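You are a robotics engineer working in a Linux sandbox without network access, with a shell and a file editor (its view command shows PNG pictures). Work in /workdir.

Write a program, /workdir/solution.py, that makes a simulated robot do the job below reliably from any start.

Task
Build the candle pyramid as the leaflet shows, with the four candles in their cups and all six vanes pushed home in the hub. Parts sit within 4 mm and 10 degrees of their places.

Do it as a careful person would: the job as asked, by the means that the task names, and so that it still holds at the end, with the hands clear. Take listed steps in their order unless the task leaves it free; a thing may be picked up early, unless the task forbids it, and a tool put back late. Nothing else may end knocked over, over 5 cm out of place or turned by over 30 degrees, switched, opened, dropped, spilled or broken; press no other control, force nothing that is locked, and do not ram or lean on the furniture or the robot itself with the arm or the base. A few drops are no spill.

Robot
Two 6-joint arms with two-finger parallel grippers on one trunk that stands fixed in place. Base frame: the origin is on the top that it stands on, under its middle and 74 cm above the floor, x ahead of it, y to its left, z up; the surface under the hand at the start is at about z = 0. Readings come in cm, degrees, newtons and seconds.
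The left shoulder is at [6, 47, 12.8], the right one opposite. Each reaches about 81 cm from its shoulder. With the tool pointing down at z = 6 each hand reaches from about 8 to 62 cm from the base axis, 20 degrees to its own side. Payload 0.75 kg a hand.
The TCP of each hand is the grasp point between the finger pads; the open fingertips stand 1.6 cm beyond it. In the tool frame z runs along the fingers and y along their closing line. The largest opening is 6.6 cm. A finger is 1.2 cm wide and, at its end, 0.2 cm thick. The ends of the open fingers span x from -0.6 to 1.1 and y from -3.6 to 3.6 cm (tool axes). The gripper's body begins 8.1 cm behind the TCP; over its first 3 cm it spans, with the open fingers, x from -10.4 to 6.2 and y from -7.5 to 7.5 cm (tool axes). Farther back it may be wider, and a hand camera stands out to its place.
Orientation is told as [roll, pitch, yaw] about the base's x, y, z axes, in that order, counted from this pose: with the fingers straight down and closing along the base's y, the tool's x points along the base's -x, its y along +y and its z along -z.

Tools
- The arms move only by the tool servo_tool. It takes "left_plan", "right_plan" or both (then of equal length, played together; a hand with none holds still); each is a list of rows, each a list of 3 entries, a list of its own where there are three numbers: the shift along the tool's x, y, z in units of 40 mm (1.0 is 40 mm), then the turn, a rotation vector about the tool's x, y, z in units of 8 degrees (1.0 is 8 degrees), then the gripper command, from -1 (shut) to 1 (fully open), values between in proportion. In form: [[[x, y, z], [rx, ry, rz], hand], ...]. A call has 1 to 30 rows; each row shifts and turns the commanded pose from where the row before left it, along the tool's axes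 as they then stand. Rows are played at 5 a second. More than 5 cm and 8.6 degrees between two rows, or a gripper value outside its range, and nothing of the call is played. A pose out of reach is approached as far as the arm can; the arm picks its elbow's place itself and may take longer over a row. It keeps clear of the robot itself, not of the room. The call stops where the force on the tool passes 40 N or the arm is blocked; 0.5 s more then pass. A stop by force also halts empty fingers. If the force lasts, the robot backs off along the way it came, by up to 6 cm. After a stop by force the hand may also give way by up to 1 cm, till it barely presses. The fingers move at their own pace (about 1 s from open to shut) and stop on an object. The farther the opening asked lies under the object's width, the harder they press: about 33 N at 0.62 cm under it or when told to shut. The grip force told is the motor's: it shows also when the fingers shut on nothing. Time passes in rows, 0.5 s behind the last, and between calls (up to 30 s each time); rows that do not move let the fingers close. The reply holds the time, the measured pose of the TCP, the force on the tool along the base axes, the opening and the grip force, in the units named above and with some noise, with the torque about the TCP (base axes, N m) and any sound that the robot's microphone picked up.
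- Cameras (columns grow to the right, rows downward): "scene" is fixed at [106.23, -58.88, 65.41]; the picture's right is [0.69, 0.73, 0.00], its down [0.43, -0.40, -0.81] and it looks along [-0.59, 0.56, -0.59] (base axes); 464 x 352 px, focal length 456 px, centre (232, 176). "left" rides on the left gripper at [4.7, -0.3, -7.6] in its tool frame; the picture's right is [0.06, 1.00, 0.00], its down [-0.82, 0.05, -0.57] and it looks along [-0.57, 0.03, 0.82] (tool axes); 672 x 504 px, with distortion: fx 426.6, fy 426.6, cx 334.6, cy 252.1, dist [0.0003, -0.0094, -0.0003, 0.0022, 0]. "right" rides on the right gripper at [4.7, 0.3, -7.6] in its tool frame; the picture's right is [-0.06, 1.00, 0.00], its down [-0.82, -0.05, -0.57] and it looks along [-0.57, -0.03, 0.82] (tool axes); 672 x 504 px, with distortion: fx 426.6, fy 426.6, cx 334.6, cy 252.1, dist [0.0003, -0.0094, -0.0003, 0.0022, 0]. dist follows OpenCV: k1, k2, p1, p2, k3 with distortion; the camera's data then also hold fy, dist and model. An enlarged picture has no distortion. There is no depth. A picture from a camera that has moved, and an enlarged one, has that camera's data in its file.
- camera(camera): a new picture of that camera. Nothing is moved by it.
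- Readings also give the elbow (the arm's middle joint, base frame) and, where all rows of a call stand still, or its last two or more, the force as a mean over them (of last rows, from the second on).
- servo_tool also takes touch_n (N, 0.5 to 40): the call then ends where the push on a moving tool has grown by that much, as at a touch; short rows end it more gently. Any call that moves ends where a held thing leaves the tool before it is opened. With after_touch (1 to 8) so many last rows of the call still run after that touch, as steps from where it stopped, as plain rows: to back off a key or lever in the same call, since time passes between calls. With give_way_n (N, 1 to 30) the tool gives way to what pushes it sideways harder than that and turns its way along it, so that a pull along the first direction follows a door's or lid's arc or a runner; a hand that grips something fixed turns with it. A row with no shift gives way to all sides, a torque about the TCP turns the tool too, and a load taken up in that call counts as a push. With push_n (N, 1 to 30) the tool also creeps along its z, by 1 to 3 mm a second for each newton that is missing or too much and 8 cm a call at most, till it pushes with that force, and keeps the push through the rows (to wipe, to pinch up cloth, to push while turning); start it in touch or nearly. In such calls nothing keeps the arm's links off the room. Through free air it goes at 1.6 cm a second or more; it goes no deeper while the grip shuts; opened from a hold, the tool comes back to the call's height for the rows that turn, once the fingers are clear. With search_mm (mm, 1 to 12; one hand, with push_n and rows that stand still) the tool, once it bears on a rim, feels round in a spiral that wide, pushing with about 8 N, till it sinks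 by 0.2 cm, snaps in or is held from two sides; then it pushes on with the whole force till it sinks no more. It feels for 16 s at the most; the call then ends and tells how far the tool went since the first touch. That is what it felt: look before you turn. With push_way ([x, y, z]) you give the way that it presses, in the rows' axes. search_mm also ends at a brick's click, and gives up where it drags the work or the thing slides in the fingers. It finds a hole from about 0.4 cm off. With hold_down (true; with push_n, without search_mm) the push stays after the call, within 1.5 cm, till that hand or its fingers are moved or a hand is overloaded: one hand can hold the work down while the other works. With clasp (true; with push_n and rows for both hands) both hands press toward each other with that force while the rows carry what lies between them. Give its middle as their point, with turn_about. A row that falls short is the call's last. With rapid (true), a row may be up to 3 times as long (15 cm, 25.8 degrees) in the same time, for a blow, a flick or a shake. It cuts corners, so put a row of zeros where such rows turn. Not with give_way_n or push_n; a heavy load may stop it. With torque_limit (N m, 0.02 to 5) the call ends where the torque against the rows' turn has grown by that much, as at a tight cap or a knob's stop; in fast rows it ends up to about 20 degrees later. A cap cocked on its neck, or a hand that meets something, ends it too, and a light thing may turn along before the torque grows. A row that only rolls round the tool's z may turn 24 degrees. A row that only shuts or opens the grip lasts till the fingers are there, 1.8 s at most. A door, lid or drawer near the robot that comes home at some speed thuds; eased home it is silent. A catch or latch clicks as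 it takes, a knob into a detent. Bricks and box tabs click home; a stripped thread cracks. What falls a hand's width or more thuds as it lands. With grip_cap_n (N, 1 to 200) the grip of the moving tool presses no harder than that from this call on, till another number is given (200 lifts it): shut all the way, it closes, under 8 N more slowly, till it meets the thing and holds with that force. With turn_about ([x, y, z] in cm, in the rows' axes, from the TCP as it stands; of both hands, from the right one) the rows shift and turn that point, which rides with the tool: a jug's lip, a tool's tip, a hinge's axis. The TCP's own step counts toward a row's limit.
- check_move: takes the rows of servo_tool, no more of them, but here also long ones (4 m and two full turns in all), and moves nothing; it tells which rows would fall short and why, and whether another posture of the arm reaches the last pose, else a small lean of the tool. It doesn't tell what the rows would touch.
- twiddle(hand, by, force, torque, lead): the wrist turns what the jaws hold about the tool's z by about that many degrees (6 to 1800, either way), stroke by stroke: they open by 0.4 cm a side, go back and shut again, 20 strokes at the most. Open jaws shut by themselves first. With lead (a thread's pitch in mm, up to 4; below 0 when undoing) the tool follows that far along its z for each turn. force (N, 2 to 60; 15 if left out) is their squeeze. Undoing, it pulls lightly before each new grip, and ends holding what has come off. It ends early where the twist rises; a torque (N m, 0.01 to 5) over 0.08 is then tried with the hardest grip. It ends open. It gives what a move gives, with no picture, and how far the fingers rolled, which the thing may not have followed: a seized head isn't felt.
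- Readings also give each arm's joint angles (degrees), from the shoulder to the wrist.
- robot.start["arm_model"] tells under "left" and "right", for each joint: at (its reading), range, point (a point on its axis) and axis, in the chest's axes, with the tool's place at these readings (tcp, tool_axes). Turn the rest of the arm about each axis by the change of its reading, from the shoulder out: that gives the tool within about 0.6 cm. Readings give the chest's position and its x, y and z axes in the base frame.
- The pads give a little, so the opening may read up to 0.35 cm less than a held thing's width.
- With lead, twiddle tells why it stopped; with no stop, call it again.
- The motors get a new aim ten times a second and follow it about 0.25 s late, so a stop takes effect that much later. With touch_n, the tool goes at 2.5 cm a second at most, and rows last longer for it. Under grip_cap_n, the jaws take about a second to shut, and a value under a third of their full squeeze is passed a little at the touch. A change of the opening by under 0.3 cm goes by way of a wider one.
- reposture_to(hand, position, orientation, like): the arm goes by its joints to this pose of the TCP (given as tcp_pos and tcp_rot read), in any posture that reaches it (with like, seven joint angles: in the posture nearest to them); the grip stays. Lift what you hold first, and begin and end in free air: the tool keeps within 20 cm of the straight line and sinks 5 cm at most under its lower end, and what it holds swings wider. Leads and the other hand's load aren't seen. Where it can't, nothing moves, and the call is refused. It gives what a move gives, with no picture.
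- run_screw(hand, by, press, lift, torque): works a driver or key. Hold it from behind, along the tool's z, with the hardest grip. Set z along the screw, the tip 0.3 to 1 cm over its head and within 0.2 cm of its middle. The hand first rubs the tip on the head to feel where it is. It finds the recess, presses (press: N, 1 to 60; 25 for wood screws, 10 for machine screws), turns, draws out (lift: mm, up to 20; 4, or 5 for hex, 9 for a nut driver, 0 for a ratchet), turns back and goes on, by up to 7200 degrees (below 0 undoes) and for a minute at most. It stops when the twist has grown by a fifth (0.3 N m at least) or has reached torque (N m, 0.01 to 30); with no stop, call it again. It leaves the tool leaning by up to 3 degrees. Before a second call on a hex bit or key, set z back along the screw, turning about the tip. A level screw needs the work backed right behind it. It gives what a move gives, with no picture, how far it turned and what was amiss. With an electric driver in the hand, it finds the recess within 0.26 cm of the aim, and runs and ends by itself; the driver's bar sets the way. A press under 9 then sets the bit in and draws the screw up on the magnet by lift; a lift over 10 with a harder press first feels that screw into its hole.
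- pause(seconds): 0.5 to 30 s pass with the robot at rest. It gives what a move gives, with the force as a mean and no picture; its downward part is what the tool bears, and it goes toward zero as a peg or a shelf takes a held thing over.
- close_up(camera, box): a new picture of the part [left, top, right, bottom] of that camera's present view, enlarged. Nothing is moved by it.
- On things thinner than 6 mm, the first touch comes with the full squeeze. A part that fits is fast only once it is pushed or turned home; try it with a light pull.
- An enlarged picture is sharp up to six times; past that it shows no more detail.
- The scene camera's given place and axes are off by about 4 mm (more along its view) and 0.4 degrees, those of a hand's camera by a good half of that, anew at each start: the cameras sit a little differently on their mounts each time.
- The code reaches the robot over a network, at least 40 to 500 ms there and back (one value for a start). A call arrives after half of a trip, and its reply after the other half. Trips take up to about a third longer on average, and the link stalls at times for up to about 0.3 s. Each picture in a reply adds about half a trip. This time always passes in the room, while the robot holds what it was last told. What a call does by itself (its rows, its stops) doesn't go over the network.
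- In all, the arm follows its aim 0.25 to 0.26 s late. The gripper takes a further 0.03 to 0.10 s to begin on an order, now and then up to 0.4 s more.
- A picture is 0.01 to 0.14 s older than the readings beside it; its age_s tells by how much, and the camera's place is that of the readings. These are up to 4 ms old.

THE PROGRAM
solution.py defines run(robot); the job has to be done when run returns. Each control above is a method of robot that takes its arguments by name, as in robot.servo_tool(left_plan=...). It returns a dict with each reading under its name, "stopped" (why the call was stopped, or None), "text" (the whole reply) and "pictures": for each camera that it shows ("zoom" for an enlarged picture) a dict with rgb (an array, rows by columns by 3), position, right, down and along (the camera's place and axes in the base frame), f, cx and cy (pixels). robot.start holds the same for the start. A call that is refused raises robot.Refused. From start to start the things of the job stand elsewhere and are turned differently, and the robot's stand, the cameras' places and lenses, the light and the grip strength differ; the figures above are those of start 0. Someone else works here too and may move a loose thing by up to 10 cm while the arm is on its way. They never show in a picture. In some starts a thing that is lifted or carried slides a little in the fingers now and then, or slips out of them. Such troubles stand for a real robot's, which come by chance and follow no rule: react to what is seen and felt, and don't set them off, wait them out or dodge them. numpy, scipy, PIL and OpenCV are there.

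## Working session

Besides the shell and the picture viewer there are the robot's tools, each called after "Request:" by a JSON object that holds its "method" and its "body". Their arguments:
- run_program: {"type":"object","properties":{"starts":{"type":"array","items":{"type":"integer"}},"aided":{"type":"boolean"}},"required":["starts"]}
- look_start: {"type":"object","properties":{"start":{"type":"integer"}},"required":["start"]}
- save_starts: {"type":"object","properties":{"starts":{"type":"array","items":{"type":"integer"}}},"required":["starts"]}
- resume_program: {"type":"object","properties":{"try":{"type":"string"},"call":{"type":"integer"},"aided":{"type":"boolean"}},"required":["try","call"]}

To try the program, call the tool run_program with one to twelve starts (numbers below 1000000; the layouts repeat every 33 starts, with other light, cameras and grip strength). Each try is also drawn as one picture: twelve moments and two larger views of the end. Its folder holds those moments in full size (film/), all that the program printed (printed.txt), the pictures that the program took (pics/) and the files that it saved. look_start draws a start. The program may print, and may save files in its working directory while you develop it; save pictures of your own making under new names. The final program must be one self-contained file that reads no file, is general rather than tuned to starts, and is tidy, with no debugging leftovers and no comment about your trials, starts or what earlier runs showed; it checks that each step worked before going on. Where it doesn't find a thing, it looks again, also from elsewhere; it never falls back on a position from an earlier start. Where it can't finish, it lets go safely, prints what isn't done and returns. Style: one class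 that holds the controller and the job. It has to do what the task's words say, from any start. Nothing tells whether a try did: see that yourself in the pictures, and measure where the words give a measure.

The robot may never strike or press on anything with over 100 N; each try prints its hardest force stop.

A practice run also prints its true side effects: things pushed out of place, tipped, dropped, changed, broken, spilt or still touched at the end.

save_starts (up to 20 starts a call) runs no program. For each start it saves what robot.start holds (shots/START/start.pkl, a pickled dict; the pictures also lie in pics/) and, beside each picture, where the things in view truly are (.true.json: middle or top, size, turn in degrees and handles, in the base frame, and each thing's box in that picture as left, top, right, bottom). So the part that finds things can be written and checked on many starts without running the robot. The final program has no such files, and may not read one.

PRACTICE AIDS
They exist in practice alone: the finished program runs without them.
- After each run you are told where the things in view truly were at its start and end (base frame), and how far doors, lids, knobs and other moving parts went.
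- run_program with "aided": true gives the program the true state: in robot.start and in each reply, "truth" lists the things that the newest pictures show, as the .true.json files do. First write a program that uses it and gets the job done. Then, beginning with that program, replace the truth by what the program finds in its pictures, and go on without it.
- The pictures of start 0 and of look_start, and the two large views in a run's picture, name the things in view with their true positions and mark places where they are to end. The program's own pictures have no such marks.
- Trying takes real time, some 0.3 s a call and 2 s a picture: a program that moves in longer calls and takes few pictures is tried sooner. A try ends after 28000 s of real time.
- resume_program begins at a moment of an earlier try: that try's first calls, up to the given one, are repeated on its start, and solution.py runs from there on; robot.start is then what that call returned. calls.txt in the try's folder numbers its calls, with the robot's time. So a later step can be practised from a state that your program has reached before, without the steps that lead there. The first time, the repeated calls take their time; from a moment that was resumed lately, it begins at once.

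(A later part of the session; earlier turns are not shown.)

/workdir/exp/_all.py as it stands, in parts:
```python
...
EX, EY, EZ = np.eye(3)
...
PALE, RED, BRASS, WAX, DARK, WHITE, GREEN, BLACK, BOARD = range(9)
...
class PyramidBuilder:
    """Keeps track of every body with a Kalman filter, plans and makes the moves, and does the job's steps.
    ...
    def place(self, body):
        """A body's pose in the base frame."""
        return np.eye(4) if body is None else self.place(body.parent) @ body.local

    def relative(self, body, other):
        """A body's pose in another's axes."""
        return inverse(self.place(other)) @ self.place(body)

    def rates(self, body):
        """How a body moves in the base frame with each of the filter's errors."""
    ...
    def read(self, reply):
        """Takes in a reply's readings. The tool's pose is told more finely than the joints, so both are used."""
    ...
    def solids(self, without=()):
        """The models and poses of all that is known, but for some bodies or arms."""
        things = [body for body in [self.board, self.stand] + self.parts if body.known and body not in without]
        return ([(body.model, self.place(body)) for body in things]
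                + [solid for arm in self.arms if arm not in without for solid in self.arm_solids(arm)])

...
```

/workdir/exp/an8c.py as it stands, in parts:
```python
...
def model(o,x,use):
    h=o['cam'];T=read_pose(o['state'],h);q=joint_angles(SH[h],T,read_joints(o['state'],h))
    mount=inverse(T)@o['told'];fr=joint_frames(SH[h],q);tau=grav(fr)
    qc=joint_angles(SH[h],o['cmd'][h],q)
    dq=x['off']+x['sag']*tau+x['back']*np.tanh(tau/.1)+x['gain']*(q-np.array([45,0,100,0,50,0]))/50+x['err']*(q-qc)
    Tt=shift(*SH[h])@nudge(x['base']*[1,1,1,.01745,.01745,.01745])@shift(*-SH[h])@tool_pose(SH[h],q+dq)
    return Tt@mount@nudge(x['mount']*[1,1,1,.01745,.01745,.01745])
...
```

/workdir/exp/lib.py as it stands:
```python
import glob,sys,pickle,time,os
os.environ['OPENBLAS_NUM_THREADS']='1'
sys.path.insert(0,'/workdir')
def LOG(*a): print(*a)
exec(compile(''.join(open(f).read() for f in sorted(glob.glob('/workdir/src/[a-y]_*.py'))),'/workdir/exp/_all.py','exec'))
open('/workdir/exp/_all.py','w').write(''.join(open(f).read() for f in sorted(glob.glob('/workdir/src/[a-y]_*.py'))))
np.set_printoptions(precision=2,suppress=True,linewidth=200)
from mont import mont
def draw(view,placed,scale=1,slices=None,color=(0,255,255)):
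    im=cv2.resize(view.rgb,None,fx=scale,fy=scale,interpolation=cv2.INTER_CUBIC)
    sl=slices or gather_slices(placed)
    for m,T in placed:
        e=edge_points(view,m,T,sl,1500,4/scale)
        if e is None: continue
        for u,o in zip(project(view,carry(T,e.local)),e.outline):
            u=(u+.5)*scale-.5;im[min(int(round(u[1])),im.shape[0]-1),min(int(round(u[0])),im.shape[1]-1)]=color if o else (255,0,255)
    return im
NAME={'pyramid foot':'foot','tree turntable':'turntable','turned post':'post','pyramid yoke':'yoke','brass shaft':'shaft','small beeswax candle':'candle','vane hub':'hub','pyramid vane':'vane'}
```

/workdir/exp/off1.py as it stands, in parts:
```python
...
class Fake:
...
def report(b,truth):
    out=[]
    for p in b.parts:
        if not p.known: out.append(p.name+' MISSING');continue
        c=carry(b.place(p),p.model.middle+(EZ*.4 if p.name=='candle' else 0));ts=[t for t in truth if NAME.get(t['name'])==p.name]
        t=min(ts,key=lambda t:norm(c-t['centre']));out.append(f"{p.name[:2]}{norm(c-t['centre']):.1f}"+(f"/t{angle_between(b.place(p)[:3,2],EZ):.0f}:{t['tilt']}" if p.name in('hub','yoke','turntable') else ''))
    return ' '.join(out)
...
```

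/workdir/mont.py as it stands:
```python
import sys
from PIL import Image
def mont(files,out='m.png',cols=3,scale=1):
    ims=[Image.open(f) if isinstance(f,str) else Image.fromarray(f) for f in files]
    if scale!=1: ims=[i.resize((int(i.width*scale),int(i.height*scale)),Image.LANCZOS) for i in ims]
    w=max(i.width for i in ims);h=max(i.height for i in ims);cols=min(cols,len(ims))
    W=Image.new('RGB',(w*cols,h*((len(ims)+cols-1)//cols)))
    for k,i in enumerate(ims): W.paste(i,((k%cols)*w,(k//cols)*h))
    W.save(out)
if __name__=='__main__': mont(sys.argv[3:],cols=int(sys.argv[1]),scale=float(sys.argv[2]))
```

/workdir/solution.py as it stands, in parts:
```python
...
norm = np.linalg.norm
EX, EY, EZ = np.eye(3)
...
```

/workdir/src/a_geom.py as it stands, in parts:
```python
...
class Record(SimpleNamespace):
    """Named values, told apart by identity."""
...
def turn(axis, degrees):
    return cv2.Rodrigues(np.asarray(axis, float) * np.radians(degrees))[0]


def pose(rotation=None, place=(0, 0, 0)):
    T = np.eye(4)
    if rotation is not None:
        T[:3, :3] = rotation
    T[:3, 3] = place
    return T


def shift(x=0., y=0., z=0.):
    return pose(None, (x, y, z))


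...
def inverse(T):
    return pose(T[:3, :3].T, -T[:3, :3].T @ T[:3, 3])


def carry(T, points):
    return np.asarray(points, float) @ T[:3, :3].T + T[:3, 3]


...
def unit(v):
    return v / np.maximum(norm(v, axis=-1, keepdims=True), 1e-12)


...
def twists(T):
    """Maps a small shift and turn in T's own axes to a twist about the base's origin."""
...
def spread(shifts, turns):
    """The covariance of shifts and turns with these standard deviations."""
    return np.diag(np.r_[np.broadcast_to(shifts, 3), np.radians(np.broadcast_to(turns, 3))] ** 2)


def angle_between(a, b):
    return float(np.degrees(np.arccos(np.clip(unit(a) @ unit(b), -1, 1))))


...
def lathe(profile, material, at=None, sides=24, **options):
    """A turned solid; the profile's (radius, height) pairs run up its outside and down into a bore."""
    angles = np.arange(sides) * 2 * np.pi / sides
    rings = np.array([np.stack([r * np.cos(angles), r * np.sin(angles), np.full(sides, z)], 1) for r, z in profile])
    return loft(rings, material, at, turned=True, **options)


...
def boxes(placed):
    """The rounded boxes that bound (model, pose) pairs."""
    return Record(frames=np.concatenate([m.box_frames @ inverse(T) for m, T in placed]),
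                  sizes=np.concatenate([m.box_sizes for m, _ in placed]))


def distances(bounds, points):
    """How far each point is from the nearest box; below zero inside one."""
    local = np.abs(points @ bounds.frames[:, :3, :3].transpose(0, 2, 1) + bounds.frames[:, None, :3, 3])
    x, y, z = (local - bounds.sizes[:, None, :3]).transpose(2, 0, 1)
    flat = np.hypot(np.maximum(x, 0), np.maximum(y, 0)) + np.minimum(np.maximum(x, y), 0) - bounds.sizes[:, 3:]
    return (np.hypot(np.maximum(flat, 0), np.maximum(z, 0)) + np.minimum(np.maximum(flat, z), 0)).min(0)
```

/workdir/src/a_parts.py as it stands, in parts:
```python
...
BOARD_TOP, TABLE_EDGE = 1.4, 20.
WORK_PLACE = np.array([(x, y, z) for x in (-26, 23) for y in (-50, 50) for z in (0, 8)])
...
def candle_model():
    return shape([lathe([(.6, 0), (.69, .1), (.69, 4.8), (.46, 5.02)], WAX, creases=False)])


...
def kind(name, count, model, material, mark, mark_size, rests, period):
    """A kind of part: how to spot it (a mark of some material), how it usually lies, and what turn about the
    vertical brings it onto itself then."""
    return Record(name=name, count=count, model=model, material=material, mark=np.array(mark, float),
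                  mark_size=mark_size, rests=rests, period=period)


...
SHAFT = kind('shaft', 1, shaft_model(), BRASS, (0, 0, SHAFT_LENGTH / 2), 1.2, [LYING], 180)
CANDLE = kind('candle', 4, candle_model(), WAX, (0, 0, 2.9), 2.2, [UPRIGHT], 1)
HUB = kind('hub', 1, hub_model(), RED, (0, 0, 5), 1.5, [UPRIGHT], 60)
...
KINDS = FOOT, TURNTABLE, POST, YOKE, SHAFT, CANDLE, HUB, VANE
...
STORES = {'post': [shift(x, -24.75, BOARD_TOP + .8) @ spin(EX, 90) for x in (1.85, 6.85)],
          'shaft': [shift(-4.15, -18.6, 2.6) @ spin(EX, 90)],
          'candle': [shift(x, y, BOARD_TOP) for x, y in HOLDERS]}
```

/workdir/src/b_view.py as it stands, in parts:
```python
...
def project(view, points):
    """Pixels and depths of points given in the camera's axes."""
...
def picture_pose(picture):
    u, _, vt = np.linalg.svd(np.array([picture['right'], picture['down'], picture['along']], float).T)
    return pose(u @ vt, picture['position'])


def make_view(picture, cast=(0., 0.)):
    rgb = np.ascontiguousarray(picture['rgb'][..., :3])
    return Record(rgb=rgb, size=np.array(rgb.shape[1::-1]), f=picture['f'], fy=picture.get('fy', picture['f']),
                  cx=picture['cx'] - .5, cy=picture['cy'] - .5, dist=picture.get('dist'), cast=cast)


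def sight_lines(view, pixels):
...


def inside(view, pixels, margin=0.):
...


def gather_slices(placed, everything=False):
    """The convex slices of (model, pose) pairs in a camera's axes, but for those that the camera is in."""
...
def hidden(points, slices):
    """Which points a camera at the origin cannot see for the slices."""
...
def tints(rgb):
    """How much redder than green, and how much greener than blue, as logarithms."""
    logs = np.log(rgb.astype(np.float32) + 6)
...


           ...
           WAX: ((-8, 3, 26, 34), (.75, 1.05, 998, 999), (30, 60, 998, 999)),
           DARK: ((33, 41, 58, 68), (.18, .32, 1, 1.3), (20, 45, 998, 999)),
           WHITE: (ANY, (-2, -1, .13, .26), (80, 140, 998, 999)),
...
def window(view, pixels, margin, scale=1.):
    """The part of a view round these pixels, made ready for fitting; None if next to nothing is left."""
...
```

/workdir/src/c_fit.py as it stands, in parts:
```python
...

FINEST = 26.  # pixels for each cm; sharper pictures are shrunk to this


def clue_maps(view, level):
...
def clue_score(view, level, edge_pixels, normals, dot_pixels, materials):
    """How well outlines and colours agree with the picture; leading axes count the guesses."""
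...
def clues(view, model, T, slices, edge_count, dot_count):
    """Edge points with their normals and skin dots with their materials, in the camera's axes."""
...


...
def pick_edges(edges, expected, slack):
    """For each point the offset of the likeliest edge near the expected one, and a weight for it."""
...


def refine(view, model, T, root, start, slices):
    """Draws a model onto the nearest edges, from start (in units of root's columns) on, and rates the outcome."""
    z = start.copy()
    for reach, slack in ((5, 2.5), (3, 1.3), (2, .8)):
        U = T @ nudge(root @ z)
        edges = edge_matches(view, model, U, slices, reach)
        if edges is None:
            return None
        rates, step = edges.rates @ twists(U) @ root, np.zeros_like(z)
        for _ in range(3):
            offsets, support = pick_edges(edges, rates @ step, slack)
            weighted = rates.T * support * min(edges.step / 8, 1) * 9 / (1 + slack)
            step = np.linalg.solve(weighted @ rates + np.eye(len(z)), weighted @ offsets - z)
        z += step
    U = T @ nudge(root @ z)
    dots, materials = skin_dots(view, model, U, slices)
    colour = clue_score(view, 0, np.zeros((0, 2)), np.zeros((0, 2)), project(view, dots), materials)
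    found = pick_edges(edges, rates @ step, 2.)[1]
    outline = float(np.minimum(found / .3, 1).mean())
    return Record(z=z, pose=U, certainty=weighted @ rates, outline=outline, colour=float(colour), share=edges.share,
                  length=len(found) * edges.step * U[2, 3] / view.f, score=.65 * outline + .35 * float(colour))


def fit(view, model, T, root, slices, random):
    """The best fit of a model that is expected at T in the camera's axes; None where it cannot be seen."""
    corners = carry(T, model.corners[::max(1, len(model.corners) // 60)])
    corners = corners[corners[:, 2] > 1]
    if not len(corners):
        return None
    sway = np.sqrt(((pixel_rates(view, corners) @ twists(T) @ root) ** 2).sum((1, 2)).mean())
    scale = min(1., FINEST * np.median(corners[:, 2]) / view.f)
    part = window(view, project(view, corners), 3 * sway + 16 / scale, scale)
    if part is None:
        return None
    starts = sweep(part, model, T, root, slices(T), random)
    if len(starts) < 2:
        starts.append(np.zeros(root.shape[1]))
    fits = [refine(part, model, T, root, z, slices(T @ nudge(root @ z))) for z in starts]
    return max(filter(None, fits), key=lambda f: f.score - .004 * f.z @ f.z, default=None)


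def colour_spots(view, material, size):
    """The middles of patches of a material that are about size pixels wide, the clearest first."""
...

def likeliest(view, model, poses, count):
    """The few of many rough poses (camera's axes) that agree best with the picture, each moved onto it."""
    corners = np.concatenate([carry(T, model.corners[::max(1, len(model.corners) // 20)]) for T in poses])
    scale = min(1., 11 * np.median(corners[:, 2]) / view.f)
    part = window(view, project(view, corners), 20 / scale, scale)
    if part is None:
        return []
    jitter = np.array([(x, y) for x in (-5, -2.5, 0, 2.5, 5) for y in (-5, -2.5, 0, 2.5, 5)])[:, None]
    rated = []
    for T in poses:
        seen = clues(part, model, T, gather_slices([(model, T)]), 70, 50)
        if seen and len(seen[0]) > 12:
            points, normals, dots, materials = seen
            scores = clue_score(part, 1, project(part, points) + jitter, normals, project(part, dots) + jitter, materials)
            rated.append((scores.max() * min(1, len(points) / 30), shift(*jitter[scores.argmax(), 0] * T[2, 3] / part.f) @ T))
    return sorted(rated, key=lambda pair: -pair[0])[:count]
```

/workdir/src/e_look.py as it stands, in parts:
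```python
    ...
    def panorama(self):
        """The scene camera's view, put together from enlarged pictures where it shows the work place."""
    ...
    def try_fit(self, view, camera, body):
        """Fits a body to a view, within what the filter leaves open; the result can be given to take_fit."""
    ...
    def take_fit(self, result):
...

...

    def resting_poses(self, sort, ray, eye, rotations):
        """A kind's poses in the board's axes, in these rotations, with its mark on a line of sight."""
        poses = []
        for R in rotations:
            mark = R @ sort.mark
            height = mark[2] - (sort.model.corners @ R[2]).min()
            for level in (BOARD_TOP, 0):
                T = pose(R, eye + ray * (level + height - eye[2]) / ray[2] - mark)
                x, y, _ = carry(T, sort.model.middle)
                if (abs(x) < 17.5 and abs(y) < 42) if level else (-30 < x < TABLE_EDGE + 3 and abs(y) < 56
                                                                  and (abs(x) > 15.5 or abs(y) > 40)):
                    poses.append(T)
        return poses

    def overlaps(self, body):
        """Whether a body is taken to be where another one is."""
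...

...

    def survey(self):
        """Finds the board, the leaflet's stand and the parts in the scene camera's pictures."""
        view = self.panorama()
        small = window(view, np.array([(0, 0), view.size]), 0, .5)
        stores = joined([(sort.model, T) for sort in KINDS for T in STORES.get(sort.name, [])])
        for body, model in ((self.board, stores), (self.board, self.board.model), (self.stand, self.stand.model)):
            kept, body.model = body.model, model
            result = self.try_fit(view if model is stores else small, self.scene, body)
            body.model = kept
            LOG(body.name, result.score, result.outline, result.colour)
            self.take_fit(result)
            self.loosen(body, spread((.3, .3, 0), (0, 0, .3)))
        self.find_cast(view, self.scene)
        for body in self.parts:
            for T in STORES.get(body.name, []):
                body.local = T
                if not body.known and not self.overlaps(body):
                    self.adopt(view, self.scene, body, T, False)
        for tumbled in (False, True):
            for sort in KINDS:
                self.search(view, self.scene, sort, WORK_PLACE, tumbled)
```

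```bash
cd /workdir/exp; cat > off2.py <<'E'
from off1 import *
import lib
lib.LOG=lambda *a:None
ims=[]
for arg in sys.argv[1:]:
    r,name=arg.split(':');f=Fake(r);b=PyramidBuilder(f);V=[];pan=b.panorama
    b.panorama=lambda:(V.append(pan()),V[-1])[1]
    st=b.settle
    def settle(view,camera,body,guesses,free):
        o=st(view,camera,body,guesses,free)
        if body.name==name: print(r,name,free,len(guesses),[(round(s,2),carry(b.place(b.board)@T,body.model.middle).round(0).tolist(),round(angle_between(T[:3,2],EZ))) for s,T,_ in o[:5]])
        return o
    b.settle=settle
    b.survey();t=[t for t in f.L[0]['truth'] if NAME.get(t['name'])==name][0];print('  true',t['centre'],t['yaw'],t['tilt'])
    eye=inverse(b.place(b.scene));im=draw(V[0],[(m,eye@T) for m,T in b.solids()]);u=project(V[0],carry(eye,t['centre'])).astype(int)
    ims.append(cv2.getRectSubPix(im,(300,240),tuple(map(float,u))))
mont(ims,'../m.png',3,1.5)
E
python3 off2.py 101:foot 113:hub 104:yoke 123:yoke 125:yoke 129:yoke
```

```text
101 foot False 2 [(0.64, [51.0, 8.0, 3.0], 0), (0.59, [51.0, 8.0, 3.0], 0)]
101 foot True 4 [(0.6, [52.0, 10.0, 5.0], 15), (0.51, [53.0, 12.0, 7.0], 33)]
  true [50.5, 7.4, 2.9] 175.0 0
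113 hub False 8 [(0.38, [50.0, 19.0, 4.0], 0), (0.38, [63.0, 25.0, 5.0], 0), (0.36, [50.0, 25.0, 5.0], 0), (0.36, [63.0, 31.0, 5.0], 0), (0.35, [63.0, 31.0, 5.0], 0)]
113 hub True 8 [(0.56, [30.0, -25.0, 3.0], 55), (0.53, [31.0, -26.0, 2.0], 62), (0.49, [30.0, -25.0, 3.0], 142), (0.48, [57.0, -23.0, 4.0], 94), (0.48, [54.0, -23.0, 4.0], 129)]
  true [33.5, -23.6, 2.4] -84.0 60
104 yoke False 2 [(0.29, [68.0, 16.0, 1.0], 0), (0.27, [69.0, 14.0, 2.0], 0)]
104 yoke True 4 [(0.6, [71.0, 11.0, 5.0], 101), (0.55, [71.0, 12.0, 4.0], 114), (0.53, [71.0, 12.0, 5.0], 141), (0.48, [72.0, 10.0, 5.0], 69)]
  true [69.6, 21.7, 1.5] 85.0 29
123 yoke False 8 [(0.69, [70.0, 10.0, 1.0], 90), (0.68, [71.0, 16.0, 1.0], 90), (0.68, [70.0, 10.0, 1.0], 90), (0.64, [70.0, 16.0, 1.0], 90), (0.34, [73.0, -20.0, 1.0], 0)]
  true [70.8, 12.8, 0.6] 89.0 0
125 yoke False 8 [(0.76, [63.0, 3.0, 2.0], 90), (0.69, [62.0, 9.0, 3.0], 90), (0.69, [63.0, 9.0, 3.0], 90), (0.59, [74.0, -29.0, 1.0], 90), (0.58, [62.0, 3.0, 2.0], 90)]
  true [62.3, 6.5, 2.0] 91.0 0
129 yoke False 8 [(0.8, [69.0, 10.0, 1.0], 90), (0.75, [74.0, -38.0, 1.0], 90), (0.74, [69.0, 5.0, 1.0], 0), (0.69, [69.0, 4.0, 1.0], 90), (0.62, [69.0, 11.0, 1.0], 90)]
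  true [69.1, 7.6, 1.5] 95.0 29
```

View /workdir/m.png

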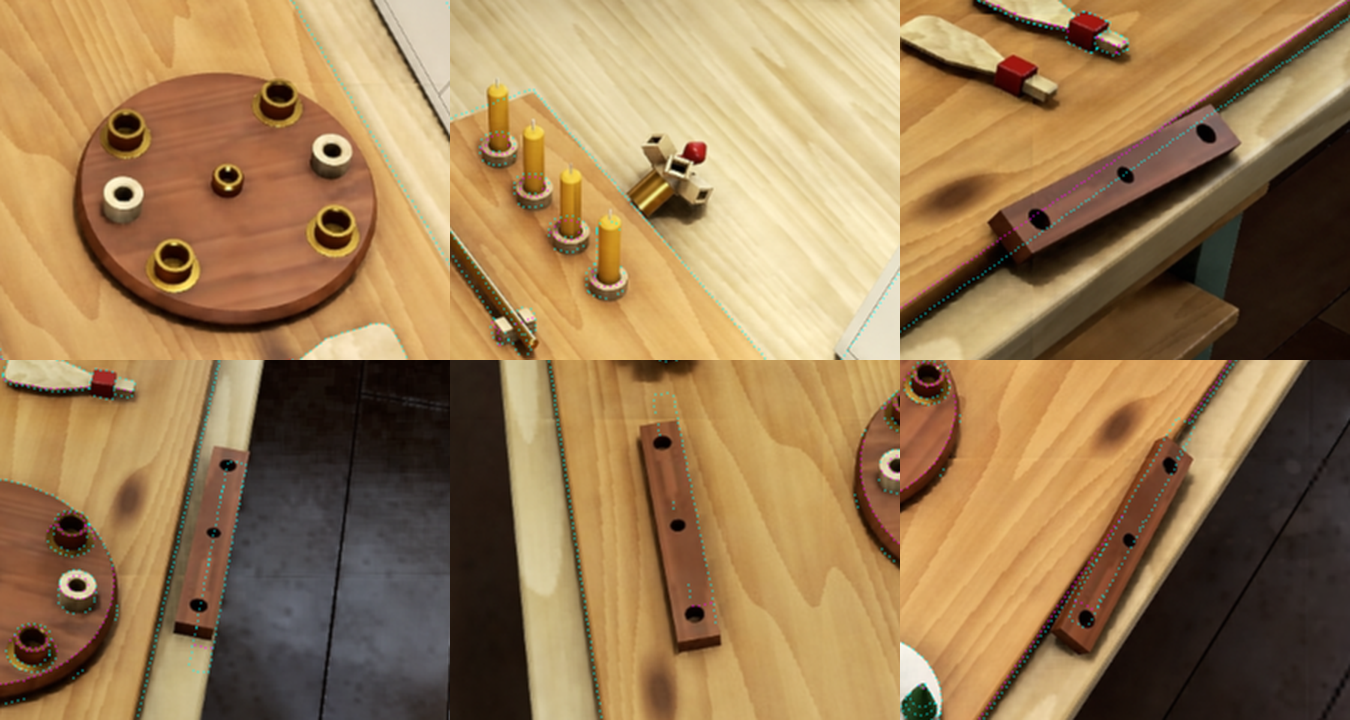

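```bash
cd /workdir; python3 - <<'E'
s=open('src/c_fit.py').read()
old=s[s.index("    found = pick_edges(edges, rates @ step, 2.)[1]"):s.index("def fit(view")]
new='''    found = np.minimum(pick_edges(edges, rates @ step, 2.)[1] / .3, 1)
    slight = .1 * len(found) * np.eye(len(z))
    possible = np.linalg.inv(np.linalg.cholesky(rates.T @ rates + slight))
    weakest = np.linalg.eigvalsh(possible @ ((rates.T * found) @ rates + found.mean() * slight) @ possible.T)[0]
    return Record(z=z, pose=U, certainty=weighted @ rates, share=edges.share, parts=(found.mean(), weakest, colour),
                  length=len(found) * edges.step * U[2, 3] / view.f,
                  score=float(.45 * found.mean() + .3 * weakest + .25 * colour))


'''
s=s.replace(old,new)
old=s[s.index("def likeliest("):]
new='''def rough_score(view, model, T):
    """How well a rough pose (camera's axes) agrees with the picture, and that pose moved onto it."""
    seen = clues(view, model, T, gather_slices([(model, T)]), 70, 50)
    if not seen or len(seen[0]) < 12:
        return 0., T
    points, normals, dots, materials = seen
    scores = clue_score(view, 1, project(view, points) + JITTER, normals, project(view, dots) + JITTER, materials)
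    return scores.max() * min(1, len(points) / 30), shift(*JITTER[scores.argmax(), 0] * T[2, 3] / view.f) @ T
'''
s=s.replace(old,new)
s=s.replace("FINEST = 26.  # pixels for each cm; sharper pictures are shrunk to this\n","FINEST = 26.  # pixels for each cm; sharper pictures are shrunk to this\nJITTER = np.array([(x, y) for x in np.linspace(-5, 5, 5) for y in np.linspace(-5, 5, 5)])[:, None]\n")
open('src/c_fit.py','w').write(s)
s=open('src/e_look.py').read()
old=s[s.index("    def resting_poses("):s.index("    def survey(")]
new='''    def overlaps(self, body, T):
        """Whether a part with this pose in the board's axes would be where a known one is."""
        dots = carry(self.place(self.board) @ T, body.model.dots[::4])
        return any((distances(boxes([(other.model, self.place(other))]), dots) < .15).mean() > .25
                   for other in self.parts if other.known and other is not body)

    def unexplained(self, view, camera, sort, region):
        """Lines of sight (board's axes) to patches in a kind's colour that no known thing accounts for."""
        board = self.relative(self.board, camera)
        corners = carry(board, region)
        distance = np.median(np.maximum(corners[:, 2], 10))
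        part = window(view, project(view, corners), 0, min(1, 7 * distance / view.f))
        if part is None:
            return []
        spots = colour_spots(part, sort.material, sort.mark_size * part.f / distance)
        eye, rays = inverse(board)[:3, 3], sight_lines(part, spots) @ board[:3, :3]
        spots = eye + rays * ((BOARD_TOP + 1.5 - eye[2]) / np.minimum(rays[:, 2], -.05))[:, None]
        wanted = ((spots[:, :2] > region.min(0)[:2]) & (spots[:, :2] < region.max(0)[:2])).all(1)
        known = [(body.model, self.relative(body, camera)) for body in self.parts + [self.stand] if body.known]
        return rays[wanted & ~hidden(carry(board, spots + 2.5 * rays), gather_slices(known))]

    def guesses(self, view, camera, sort, ray, tumbled):
        """The best rough poses (board's axes) of a part whose mark is on a line of sight, with their scores."""
        board = self.relative(self.board, camera)
        eye = inverse(board)[:3, 3]
        spot = carry(board, eye + ray * (BOARD_TOP + 1.5 - eye[2]) / ray[2])
        scale = min(1., 11 * spot[2] / view.f)
        part = window(view, project(view, spot[None]), (2 * sort.model.radius + 2) * view.f / spot[2], scale)
        if part is None:
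            return []

        def rate(rotations):
            poses = [board @ T for R in rotations for T in resting_poses(sort, eye, ray, R)]
            rated = [rough_score(part, sort.model, T) for T in poses]
            return sorted([(score, inverse(board) @ T) for score, T in rated], key=lambda pair: -pair[0])

        if not tumbled:
            step = np.clip(110 / sort.model.radius, 12, 20)
            return rate([turn(EZ, a) @ R for R in sort.rests for a in np.arange(0, sort.period, step)])[:3]
        rated = rate([turn(EZ, a) @ turn(EY, np.degrees(np.arccos(b))) @ turn(EZ, c)
                      for a, b, c in self.random.uniform((0, -1, 0), (360, 1, 360), (500, 3))])
        for count, angle in ((16, 13), (8, 7)):
            rated = rate([turn(self.random.normal(size=3), angle * (k > 0)) @ T[:3, :3]
                          for _, T in rated[:count] for k in range(16)])
        return rated[:4]

    def try_place(self, view, camera, body, T, free, wide=False):
        """Fits a part from a rough pose in the board's axes, flat on what it lies on or free to tilt."""
        doubt = spread((.7, .7, .5), (13, 13, 10)) if free else spread((.6, .6, .03), (.3, .3, 7))
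        if wide:
            along = T[:2, :3] @ np.cov(body.model.corners.T) @ T[:2, :3].T
            doubt[:2, :2] += .12 * along
        axes = twists(inverse(T) @ shift(*carry(T, body.model.middle)))
        self.put(body, self.board, T, axes @ doubt @ axes.T)
        result = self.try_fit(view, camera, body)
        body.known = False
        if result and result.share > .25:
            result.start, result.free = T, free
            result.place = self.relative(camera, self.board) @ result.pose
            return result

    def polish(self, view, camera, body, T, free):
        """Fits a part again and again from a rough pose, in the end free to tilt if that fits clearly better."""
        best = self.try_place(view, camera, body, T, free, wide=True)
        for free in (free, True, True, True):
            if not best or best.score < .42:
                break
            T = best.place.copy()
            if free:
                T[:3, 3] = grounded(body.model, T, self.relative(camera, self.board)[:3, 3])
            result = self.try_place(view, camera, body, T, free)
            if result and result.score > best.score + (.05 if free and not best.free else -.01):
                best = result
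            elif free:
                break
        return best

    def adopt(self, view, camera, sort, results, least):
        """Takes the best fits that do not overlap for missing parts of a kind."""
        for result in sorted(filter(None, results), key=lambda result: -result.score):
            body = next(iter(self.missing(sort)), None)
            if body and result.score > least and not self.overlaps(body, result.place):
                result = self.try_place(view, camera, body, result.place, result.free)
                if result and result.score > least - .06:
                    body.known = True
                    self.take_fit(result)
                    LOG(body.name, 'adopt', result.free, round(result.score, 2), np.round(result.parts, 2))

    def missing(self, sort):
        return [body for body in self.parts if body.kind is sort and not body.known]

    def search(self, view, camera, sort, region, thorough=True):
        """Looks for the missing parts of a kind in a region that is given in the board's axes."""
        results = []
        for tumbled, least in ((False, .8), (True, .68))[:1 + thorough]:
            missing = self.missing(sort)
            if missing:
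                rays = self.unexplained(view, camera, sort, region)[:6 if tumbled else 24]
                guesses = [guess for ray in rays for guess in self.guesses(view, camera, sort, ray, tumbled)]
                guesses = sorted(guesses, key=lambda guess: -guess[0])[:3 * len(missing) + 6]
                results += [self.polish(view, camera, missing[0], T, tumbled) for _, T in guesses]
                self.adopt(view, camera, sort, results, least)

'''
s=s.replace(old,new)
old=s[s.index("        for body in self.parts:\n            for T in STORES"):]
new='''        for sort in KINDS:
            results = [self.try_place(view, self.scene, self.missing(sort)[0], T, False) for T in STORES.get(sort.name, [])]
            self.adopt(view, self.scene, sort, results, .7)
        for thorough in (False, True):
            for sort in KINDS:
                self.search(view, self.scene, sort, WORK_PLACE, thorough)
'''
s=s.replace(old,new).replace("LOG(body.name, result.score, result.outline, result.colour)","LOG(body.name, result.score, result.parts)")
open('src/e_look.py','w').write(s)
s=open('src/a_parts.py').read()
s+='''

def ground_under(points):
    """The height of the board or the table under points that are given in the board's axes."""
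    return BOARD_TOP * ((np.abs(points[..., 0]) < 16.5) & (np.abs(points[..., 1]) < 41))


def resting_poses(sort, eye, ray, R):
    """Poses (board's axes) at which a part that is turned by R lies on the board or the table, its mark on a ray."""
    poses, mark = [], R @ sort.mark
    for level in (BOARD_TOP, 0):
        T = pose(R, eye + ray * (level + mark[2] - (sort.model.corners @ R[2]).min() - eye[2]) / ray[2] - mark)
        middle = carry(T, sort.model.middle)
        if middle[0] < TABLE_EDGE + 3 and level in ground_under(middle + [(1.2, 1.2, 0), (-1.2, -1.2, 0)]):
            poses.append(T)
    return poses


def grounded(model, T, eye):
    """The place along the line of sight at which a thing with this pose (board's axes) rests on what is under it."""
    points, ray = carry(T, np.concatenate([model.corners[::3], model.dots])), unit(T[:3, 3] - eye)
    moves = np.arange(-3, 3, .1)[:, None] * ray
    sunk = (ground_under(points + moves[:, None]) - points[:, 2] - moves[:, 2:] > .1).mean(1) > .01
    return T[:3, 3] + moves[np.argmax(sunk) - 1 if sunk.any() and not sunk[0] else len(moves) // 2]
'''
s=s.replace("DARK: ((33, 41, 58, 68)","DARK: ((33, 41, 58, 68)")
open('src/a_parts.py','w').write(s)
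s=open('src/b_view.py').read()
s=s.replace("DARK: ((33, 41, 58, 68), (.18, .32, 1, 1.3), (20, 45, 998, 999))","DARK: ((33, 41, 64, 115), (.12, .27, .95, 1.25), (20, 45, 998, 999))")
open('src/b_view.py','w').write(s)
E
cd exp; python3 - <<'E'
s=open('off1.py').read()
s=s.replace("t=min(ts,key=lambda t:norm(c-t['centre']));","t=min(ts,key=lambda t:norm(c-t['centre']));p.name=='vane' and p is b.parts[-1] and out.append(f'n{len(ts)}');")
open('off1.py','w').write(s)
E
python3 off1.py 104; python3 off1.py 100 101 107 113 >/tmp/o1 & python3 off1.py 123 125 129 104; wait; cat /tmp/o1
```

```text
board 0.8458739102584041 (np.float64(0.9243245758577164), np.float64(0.8213642061216342), np.float64(0.7340743571437657))
board 0.813908342957409 (np.float64(0.880066650505644), np.float64(0.811413214696343), np.float64(0.6978175432838649))
stand 0.6507467020477414 (np.float64(0.7839073489772467), np.float64(0.331077940826087), np.float64(0.7946600510406171))
post adopt False 0.88 [0.9  0.81 0.91]
post adopt False 0.83 [0.87 0.75 0.87]
shaft adopt False 0.77 [0.96 0.56 0.69]
candle adopt False 0.96 [1.   1.   0.85]
candle adopt False 0.98 [1.   1.   0.91]
candle adopt False 0.85 [0.92 0.7  0.91]
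candle adopt False 0.92 [1.   1.   0.66]
foot adopt False 0.9 [0.92 0.88 0.86]
turntable adopt False 0.94 [0.99 0.96 0.82]
hub adopt False 0.84 [0.91 0.88 0.68]
vane adopt False 0.93 [0.95 0.93 0.9 ]
vane adopt False 0.92 [0.96 0.95 0.82]
vane adopt False 0.92 [0.96 0.91 0.86]
vane adopt False 0.92 [0.97 0.95 0.82]
vane adopt False 0.92 [0.96 0.93 0.86]
vane adopt False 0.91 [0.95 0.92 0.83]
104 11.5s fo0.6 tu0.3/t0:0 po0.3 po0.3 yoke MISSING sh0.8 ca1.3 ca1.3 ca0.5 ca1.3 hu0.4/t1:0 va6.6 va0.6 va0.7 va0.5 va0.6 n5 va0.5
123 8.7s fo0.9 tu0.8/t0:0 po0.9 po0.8 yo0.9/t0:0 sh0.8 ca1.2 ca1.2 ca1.3 ca1.3 hu0.7/t0:0 va6.5 va1.1 va1.1 va1.0 va1.0 n5 va1.1
125 10.7s fo0.4 tu0.9/t18:18 po0.8 po0.8 yo0.8/t1:0 sh0.4 ca1.5 ca0.5 ca0.4 ca1.6 hu0.6/t0:0 va0.4 va0.4 va5.8 va0.4 va0.4 n5 va0.4
129 18.1s fo0.3 tu0.3/t0:0 po0.2 po0.2 yo8.5/t87:29 sh0.8 ca0.6 ca0.6 ca0.6 ca0.6 hu0.2/t0:0 va0.6 va0.6 va0.5 va6.5 va6.0 n5 va0.1
104 11.8s fo0.6 tu0.3/t0:0 po0.3 po0.3 yoke MISSING sh0.8 ca1.3 ca1.3 ca0.5 ca1.3 hu0.4/t1:0 va6.6 va0.6 va0.7 va0.5 va0.6 n5 va0.5
100 10.9s fo0.9 tu1.0/t0:0 po1.0 po1.0 yo1.3/t90:90 sh0.9 ca1.0 ca1.9 ca1.9 ca2.0 hu1.0/t0:0 va5.5 va0.9 va0.7 va0.8 va0.9 n5 va1.0
101 12.9s fo0.2 tu0.3/t0:0 po0.5 po0.4 yo0.4/t0:0 sh0.5 ca1.0 ca1.0 ca1.0 ca0.9 hu0.5/t60:60 va0.2 va0.2 va0.3 va0.3 va0.2 n5 va6.1
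107 16.2s fo0.6 tu0.3/t1:0 po0.2 po0.2 yo0.5/t0:0 sh0.2 ca0.6 ca0.8 ca0.7 ca0.9 hu0.9/t81:81 va7.4 va1.3 va1.2 va1.5 va0.6 n5 va0.7
113 11.1s fo0.7 tu0.9/t1:0 po0.7 po0.8 yoke MISSING sh0.7 ca1.7 ca1.6 ca1.6 ca1.7 hu1.1/t61:60 va0.9 va0.9 va0.8 va5.4 va0.8 n5 va0.8
```

```bash
cd /workdir/exp; python3 - <<'E'
s=open('off2.py').read()
i=s.index("    st=b.settle");j=s.index("    b.survey()")
s=s[:i]+'''    st=b.adopt
    def adopt(view,camera,sort,results,least):
        if sort.name==name: print(r,name,least,len(results),[(round(x.score,2),carry(b.place(b.board)@x.place,sort.model.middle).round(1).tolist(),round(angle_between(x.place[:3,2],EZ))) for x in sorted(filter(None,results),key=lambda x:-x.score)[:4]])
        st(view,camera,sort,results,least)
    b.adopt=adopt
'''+s[j:]
open('off2.py','w').write(s)
E
python3 off2.py 104:candle 113:candle 104:yoke 113:yoke 129:yoke 129:vane
```

```text
104 candle 0.7 4 [(0.98, [39.7, -26.1, 3.9], 0), (0.96, [40.6, -16.8, 3.9], 0), (0.91, [40.7, -31.3, 3.9], 0), (0.9, [39.7, -21.2, 3.9], 0)]
  true [41.0, -31.0, 4.3] 90.0 0
113 candle 0.7 4 [(0.97, [41.7, -33.4, 3.9], 0), (0.9, [41.5, -18.9, 3.9], 0), (0.88, [41.7, -28.6, 3.9], 0), (0.88, [41.6, -23.8, 3.9], 0)]
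  true [42.0, -31.7, 4.3] 91.0 0
104 yoke 0.7 0 []
104 yoke 0.8 3 [(0.53, [69.1, 21.6, 1.3], 90), (0.47, [69.6, 21.4, 2.0], 0), (0.37, [68.6, 22.1, 0.8], 0)]
104 yoke 0.8 3 [(0.55, [69.0, 21.7, 1.2], 90), (0.48, [69.8, 21.1, 2.2], 0), (0.37, [68.6, 21.9, 0.8], 0)]
104 yoke 0.68 7 [(0.7, [72.0, 11.7, 5.4], 129), (0.6, [72.1, 13.7, 5.2], 129), (0.55, [69.0, 21.7, 1.2], 90), (0.54, [72.2, 14.0, 5.3], 129)]
  true [69.6, 21.7, 1.5] 85.0 29
113 yoke 0.7 0 []
113 yoke 0.8 0 []
113 yoke 0.8 0 []
113 yoke 0.68 0 []
  true [65.0, -11.3, 2.0] -27.0 0
129 yoke 0.7 0 []
129 yoke 0.8 9 [(0.72, [69.6, 8.3, 0.9], 90), (0.69, [69.1, 7.7, 0.9], 0), (0.69, [70.4, 6.0, 1.4], 90), (0.68, [69.8, 7.6, 2.5], 90)]
129 yoke 0.8 9 [(0.73, [69.6, 8.4, 0.9], 90), (0.73, [69.7, 8.1, 1.5], 90), (0.73, [69.6, 8.5, 0.9], 90), (0.72, [69.2, 7.7, 0.9], 0)]
129 yoke 0.68 18 [(0.78, [71.0, 1.1, 6.6], 87), (0.73, [69.6, 8.4, 0.9], 90), (0.73, [69.7, 8.1, 1.5], 90), (0.73, [69.6, 8.5, 0.9], 90)]
  true [69.1, 7.6, 1.5] 95.0 29
129 vane 0.7 0 []
129 vane 0.8 18 [(0.98, [44.5, 37.6, 1.8], 0), (0.98, [44.5, 31.4, 1.8], 0), (0.98, [44.5, 18.9, 1.8], 0), (0.97, [58.6, 31.3, 1.8], 0)]
  true [44.7, 18.6, 2.1] 90.0 90
```

View /workdir/m.png

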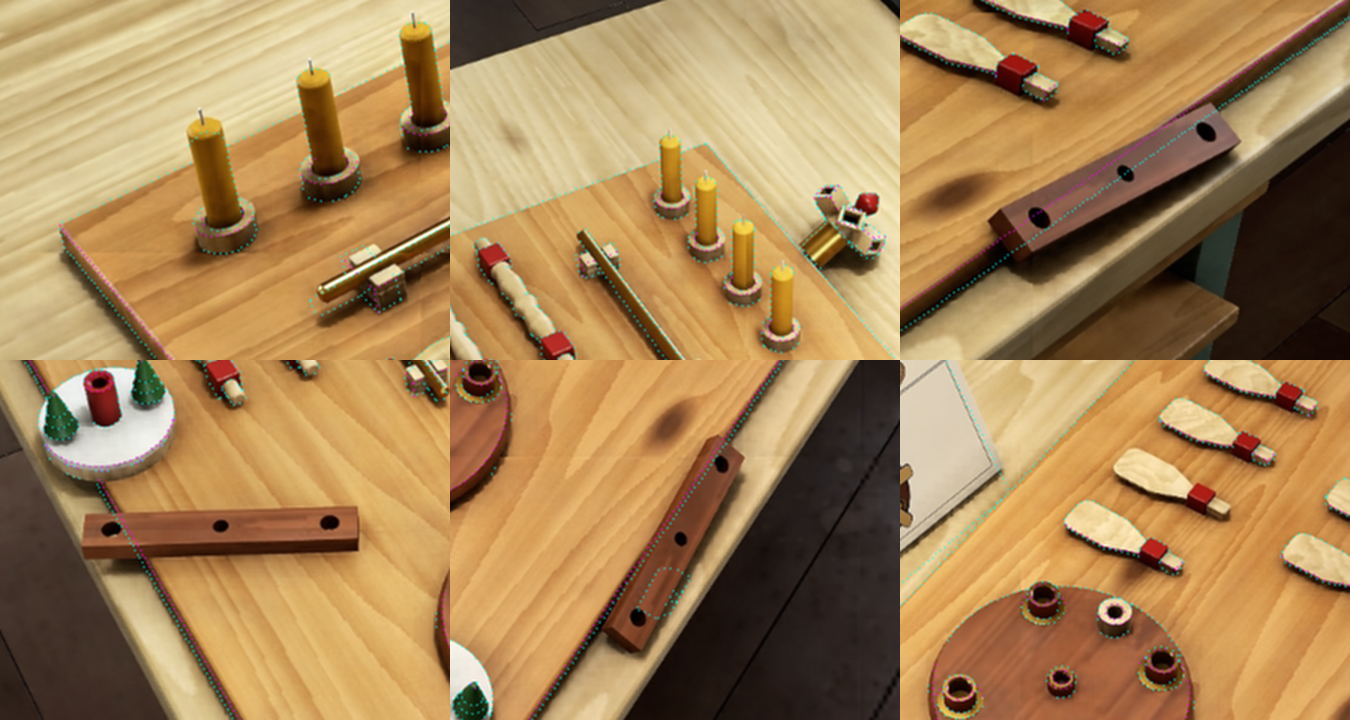

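```bash
cd /workdir/exp; sed -i 's/(300,240)/(W,W*4\/\/5)/; s/mont(ims,.*/mont(ims,"..\/m.png",3,450\/W)/; s/^ims=\[\]/ims=[];W=int(os.environ.get("W",300))/' off2.py; W=130 python3 off2.py 104:candle 113:candle 100:candle >/dev/null
```

```text
(no output)
```

View /workdir/m.png

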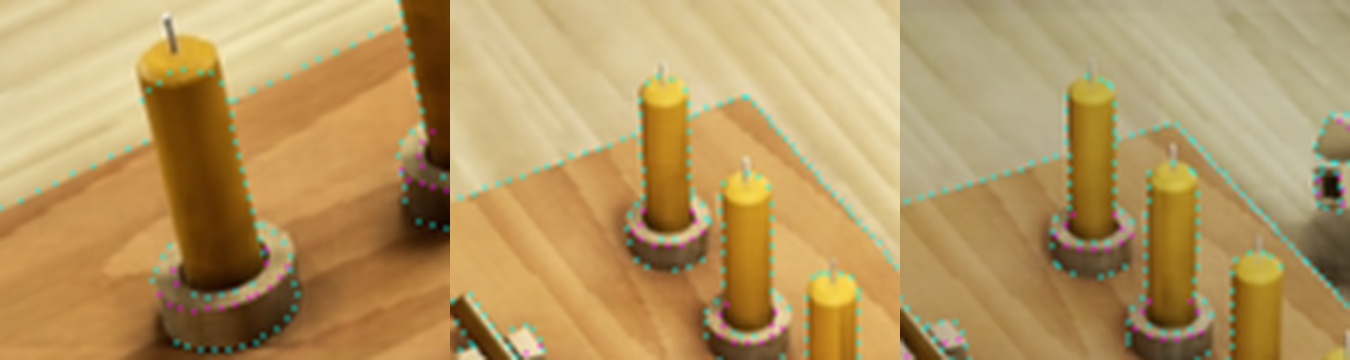

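```bash
cd /workdir/exp; cat > /tmp/t.py <<'E'
from off1 import *
import lib
lib.LOG=lambda *a:None
for r in (113,100):
    f=Fake(r);b=PyramidBuilder(f);b.survey()
    print([t['centre'] for t in f.L[0]['truth'] if 'candle' in t['name']],b.place(b.board)[:3,3],b.place(b.scene)[:3,3],f.L[0]['pic']['position'])
    for p in b.parts:
        if p.name in('candle','foot'): print(p.local[:3,3],b.place(p)[:3,3],angle_between(p.local[:3,2],EZ))
E
PYTHONPATH=. python3 /tmp/t.py
```

```text
Traceback (most recent call last):
  File "/tmp/t.py", line 1, in <module>
    from off1 import *
  File "/workdir/exp/off1.py", line 1, in <module>
    from lib import *
  File "/workdir/exp/lib.py", line 5, in <module>
    exec(compile(''.join(open(f).read() for f in sorted(glob.glob('/workdir/src/[a-y]_*.py'))),'/workdir/exp/_all.py','exec'))
    ~~~~^^^^^^^^^^^^^^^^^^^^^^^^^^^^^^^^^^^^^^^^^^^^^^^^^^^^^^^^^^^^^^^^^^^^^^^^^^^^^^^^^^^^^^^^^^^^^^^^^^^^^^^^^^^^^^^^^^^^^^
  File "/workdir/exp/_all.py", line 8, in <module>
    import cv2
ModuleNotFoundError: No module named 'cv2'
```

```bash
cd /workdir/exp; echo $PYTHONPATH; cp /tmp/t.py t.py; python3 t.py
```

```text
[[42.0, -31.7, 4.3], [41.9, -26.9, 4.3], [41.9, -22.1, 4.3], [41.8, -17.3, 4.3]] [52.68  3.73 -0.01] [84.83 54.3  84.24] [84.87 54.47 84.34]
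[-3.1   0.02  1.46] [49.58  3.72  1.45] 0.1309975746050439
[-11.58 -36.92   1.41] [ 41.5  -33.32   1.4 ] 0.08176065717691519
[-11.63 -22.39   1.4 ] [ 41.29 -18.78   1.39] 0.029432851331823388
[-11.58 -32.09   1.4 ] [ 41.45 -28.48   1.39] 0.0369944762975872
[-11.62 -27.27   1.4 ] [ 41.36 -23.67   1.39] 0.03210192540694294
[[40.6, -31.4, 4.3], [40.6, -26.6, 4.3], [40.6, -21.8, 4.3], [40.6, -17.0, 4.3]] [52.35  3.76  0.  ] [88.49 59.32 75.16] [88.64 59.75 75.92]
[-0.11  0.93  1.55] [52.24  4.68  1.55] 0.09180481712154821
[-11.04 -21.42   1.4 ] [ 41.3  -17.66   1.4 ] 0.06485654387375205
[-11.72 -27.44   1.41] [ 40.62 -23.68   1.41] 0.02475572254964586
[-11.68 -32.26   1.41] [ 40.66 -28.5    1.41] 0.021408702072559148
[-11.67 -37.13   1.41] [ 40.67 -33.37   1.41] 0.01747431933505428
```

```bash
cd /workdir/exp; cat > t.py <<'E'
from off1 import *
ims=[]
for r in (0,5,10):
    L=pickle.load(open(f'../runs/006_start{r}/log.pkl','rb'))
    for l in L:
        v=make_view(l['pic']);U=inverse(picture_pose(l['pic']))
        for t in L[0]['truth'] if L[0].get('truth') else l['truth']:
            if 'candle' in t['name']:
                p=carry(U,np.array(t['centre']));u=project(v,p[None])[0]
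                if p[2]>3 and inside(v,u,60) and v.f/p[2]>17: ims.append((v.f/p[2],r,l['cam'],l['tag'],cv2.resize(cv2.getRectSubPix(v.rgb,(int(5*v.f/p[2]),int(10*v.f/p[2])),tuple(map(float,u))),(200,400),interpolation=cv2.INTER_CUBIC),np.degrees(np.arcsin(unit(picture_pose(l['pic'])[:3,3]-t['centre'])[2]))))
ims.sort(key=lambda x:x[5]);print([(round(x[0]),x[2],round(x[5])) for x in ims[:7]])
mont([x[4] for x in ims[:7]],'../m.png',7)
E
python3 t.py
```

```text
[(26, 'scene', 27), (28, 'right', 28), (29, 'right', 28), (27, 'scene', 28), (29, 'right', 28), (28, 'scene', 29), (32, 'scene', 30)]
```

View /workdir/m.png

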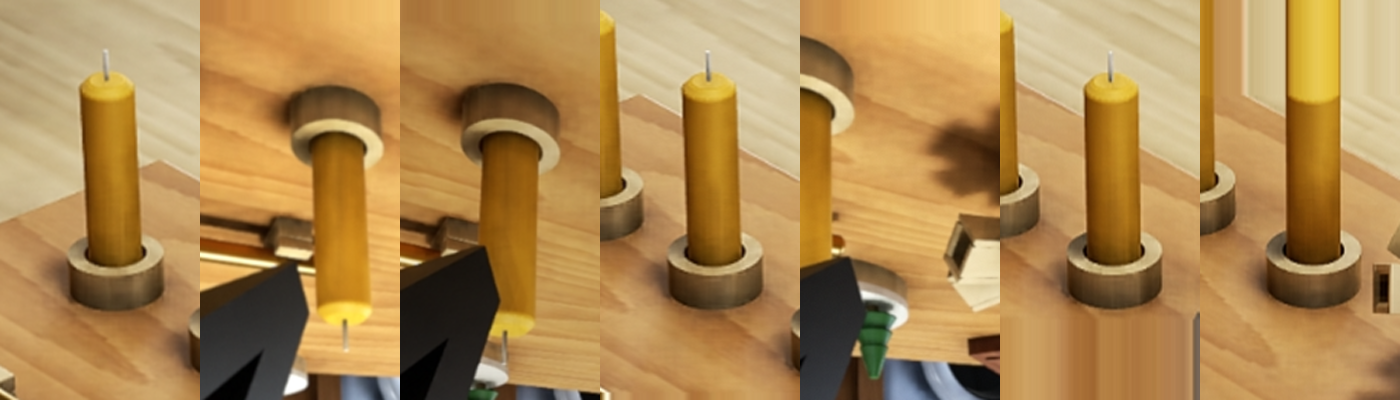

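```bash
cd /workdir; python3 - <<'E'
s=open('src/a_parts.py').read()
s=s.replace("lathe([(.6, 0), (.69, .1), (.69, 4.8), (.46, 5.02)], WAX, creases=False)","lathe([(.66, 0), (.69, .1), (.69, 5.53), (.46, 5.8)], WAX)").replace("WAX, (0, 0, 2.9), 2.2","WAX, (0, 0, 3.4), 2.2")
open('src/a_parts.py','w').write(s)
E
cd exp; sed -i 's/+(EZ\*.4 if p.name==.candle. else 0)//' off1.py; cat > t.py <<'E'
from off1 import *
import lib
lib.LOG=lambda *a:None
for r in (100,101,104,107,113,123,125,129):
    f=Fake(r);b=PyramidBuilder(f);v=b.panorama();eye=inverse(b.place(b.scene));s=f'{r} cast{np.round(v.cast,2)} '
    for t in f.L[0]['truth']:
        if NAME.get(t['name']) in('yoke','foot'):
            P=np.array(t['centre'])+[0,0,.3*('yoke' in t['name'])]+np.outer([-4.5,-3,-2,2,3,4.5],turn(EZ,t['yaw'])[:,0]);u=project(v,carry(eye,P)).astype(int).clip(0,v.size-1)
            c=cv2.blur(v.rgb,(5,5))[u[:,1],u[:,0]];a,y=tints(c);a=a-v.cast[0];y=y-v.cast[1]
            s+=f"{NAME[t['name']]} hue{np.median(np.degrees(np.arctan2(a,y))):.0f} sat{np.median(np.hypot(a,y)):.2f} br{np.median(c.max(1)):.0f} g{np.median(c[:,1]):.0f} | "
    u=project(v,carry(eye,[(55,y,1.4) for y in range(-30,30,2)])).astype(int).clip(0,v.size-1)
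    print(s,'board',np.median(v.rgb[u[:,1],u[:,0]],0))
E
python3 t.py
```

```text
100 cast[-0.04 -0.06] foot hue47 sat0.58 br138 g94 | yoke hue47 sat0.65 br123 g78 |  board [178.5 143.5  87.5]
101 cast[-0.01 -0.08] foot hue43 sat0.65 br176 g110 | yoke hue46 sat0.66 br152 g94 |  board [203.  150.   85.5]
104 cast[0.04 0.04] foot hue46 sat0.68 br158 g90 | yoke hue70 sat0.30 br118 g86 |  board [190.5 138.5  74.5]
107 cast[-0.03 -0.02] foot hue46 sat0.69 br163 g98 | yoke hue55 sat0.52 br156 g103 |  board [217.5 175.  104.5]
113 cast[-0.03 -0.04] foot hue47 sat0.60 br182 g119 | yoke hue49 sat0.67 br148 g86 |  board [210.5 173.5 103.5]
123 cast[-0.03 -0.06] foot hue46 sat0.68 br145 g89 | yoke hue53 sat0.56 br134 g86 |  board [178.  135.5  81. ]
125 cast[-0.01 -0.01] foot hue47 sat0.61 br158 g100 | yoke hue49 sat0.62 br126 g78 |  board [197.5 155.5  89.5]
129 cast[ 0.03 -0.02] foot hue46 sat0.65 br160 g94 | yoke hue50 sat0.68 br112 g61 |  board [199.5 152.   89. ]
```

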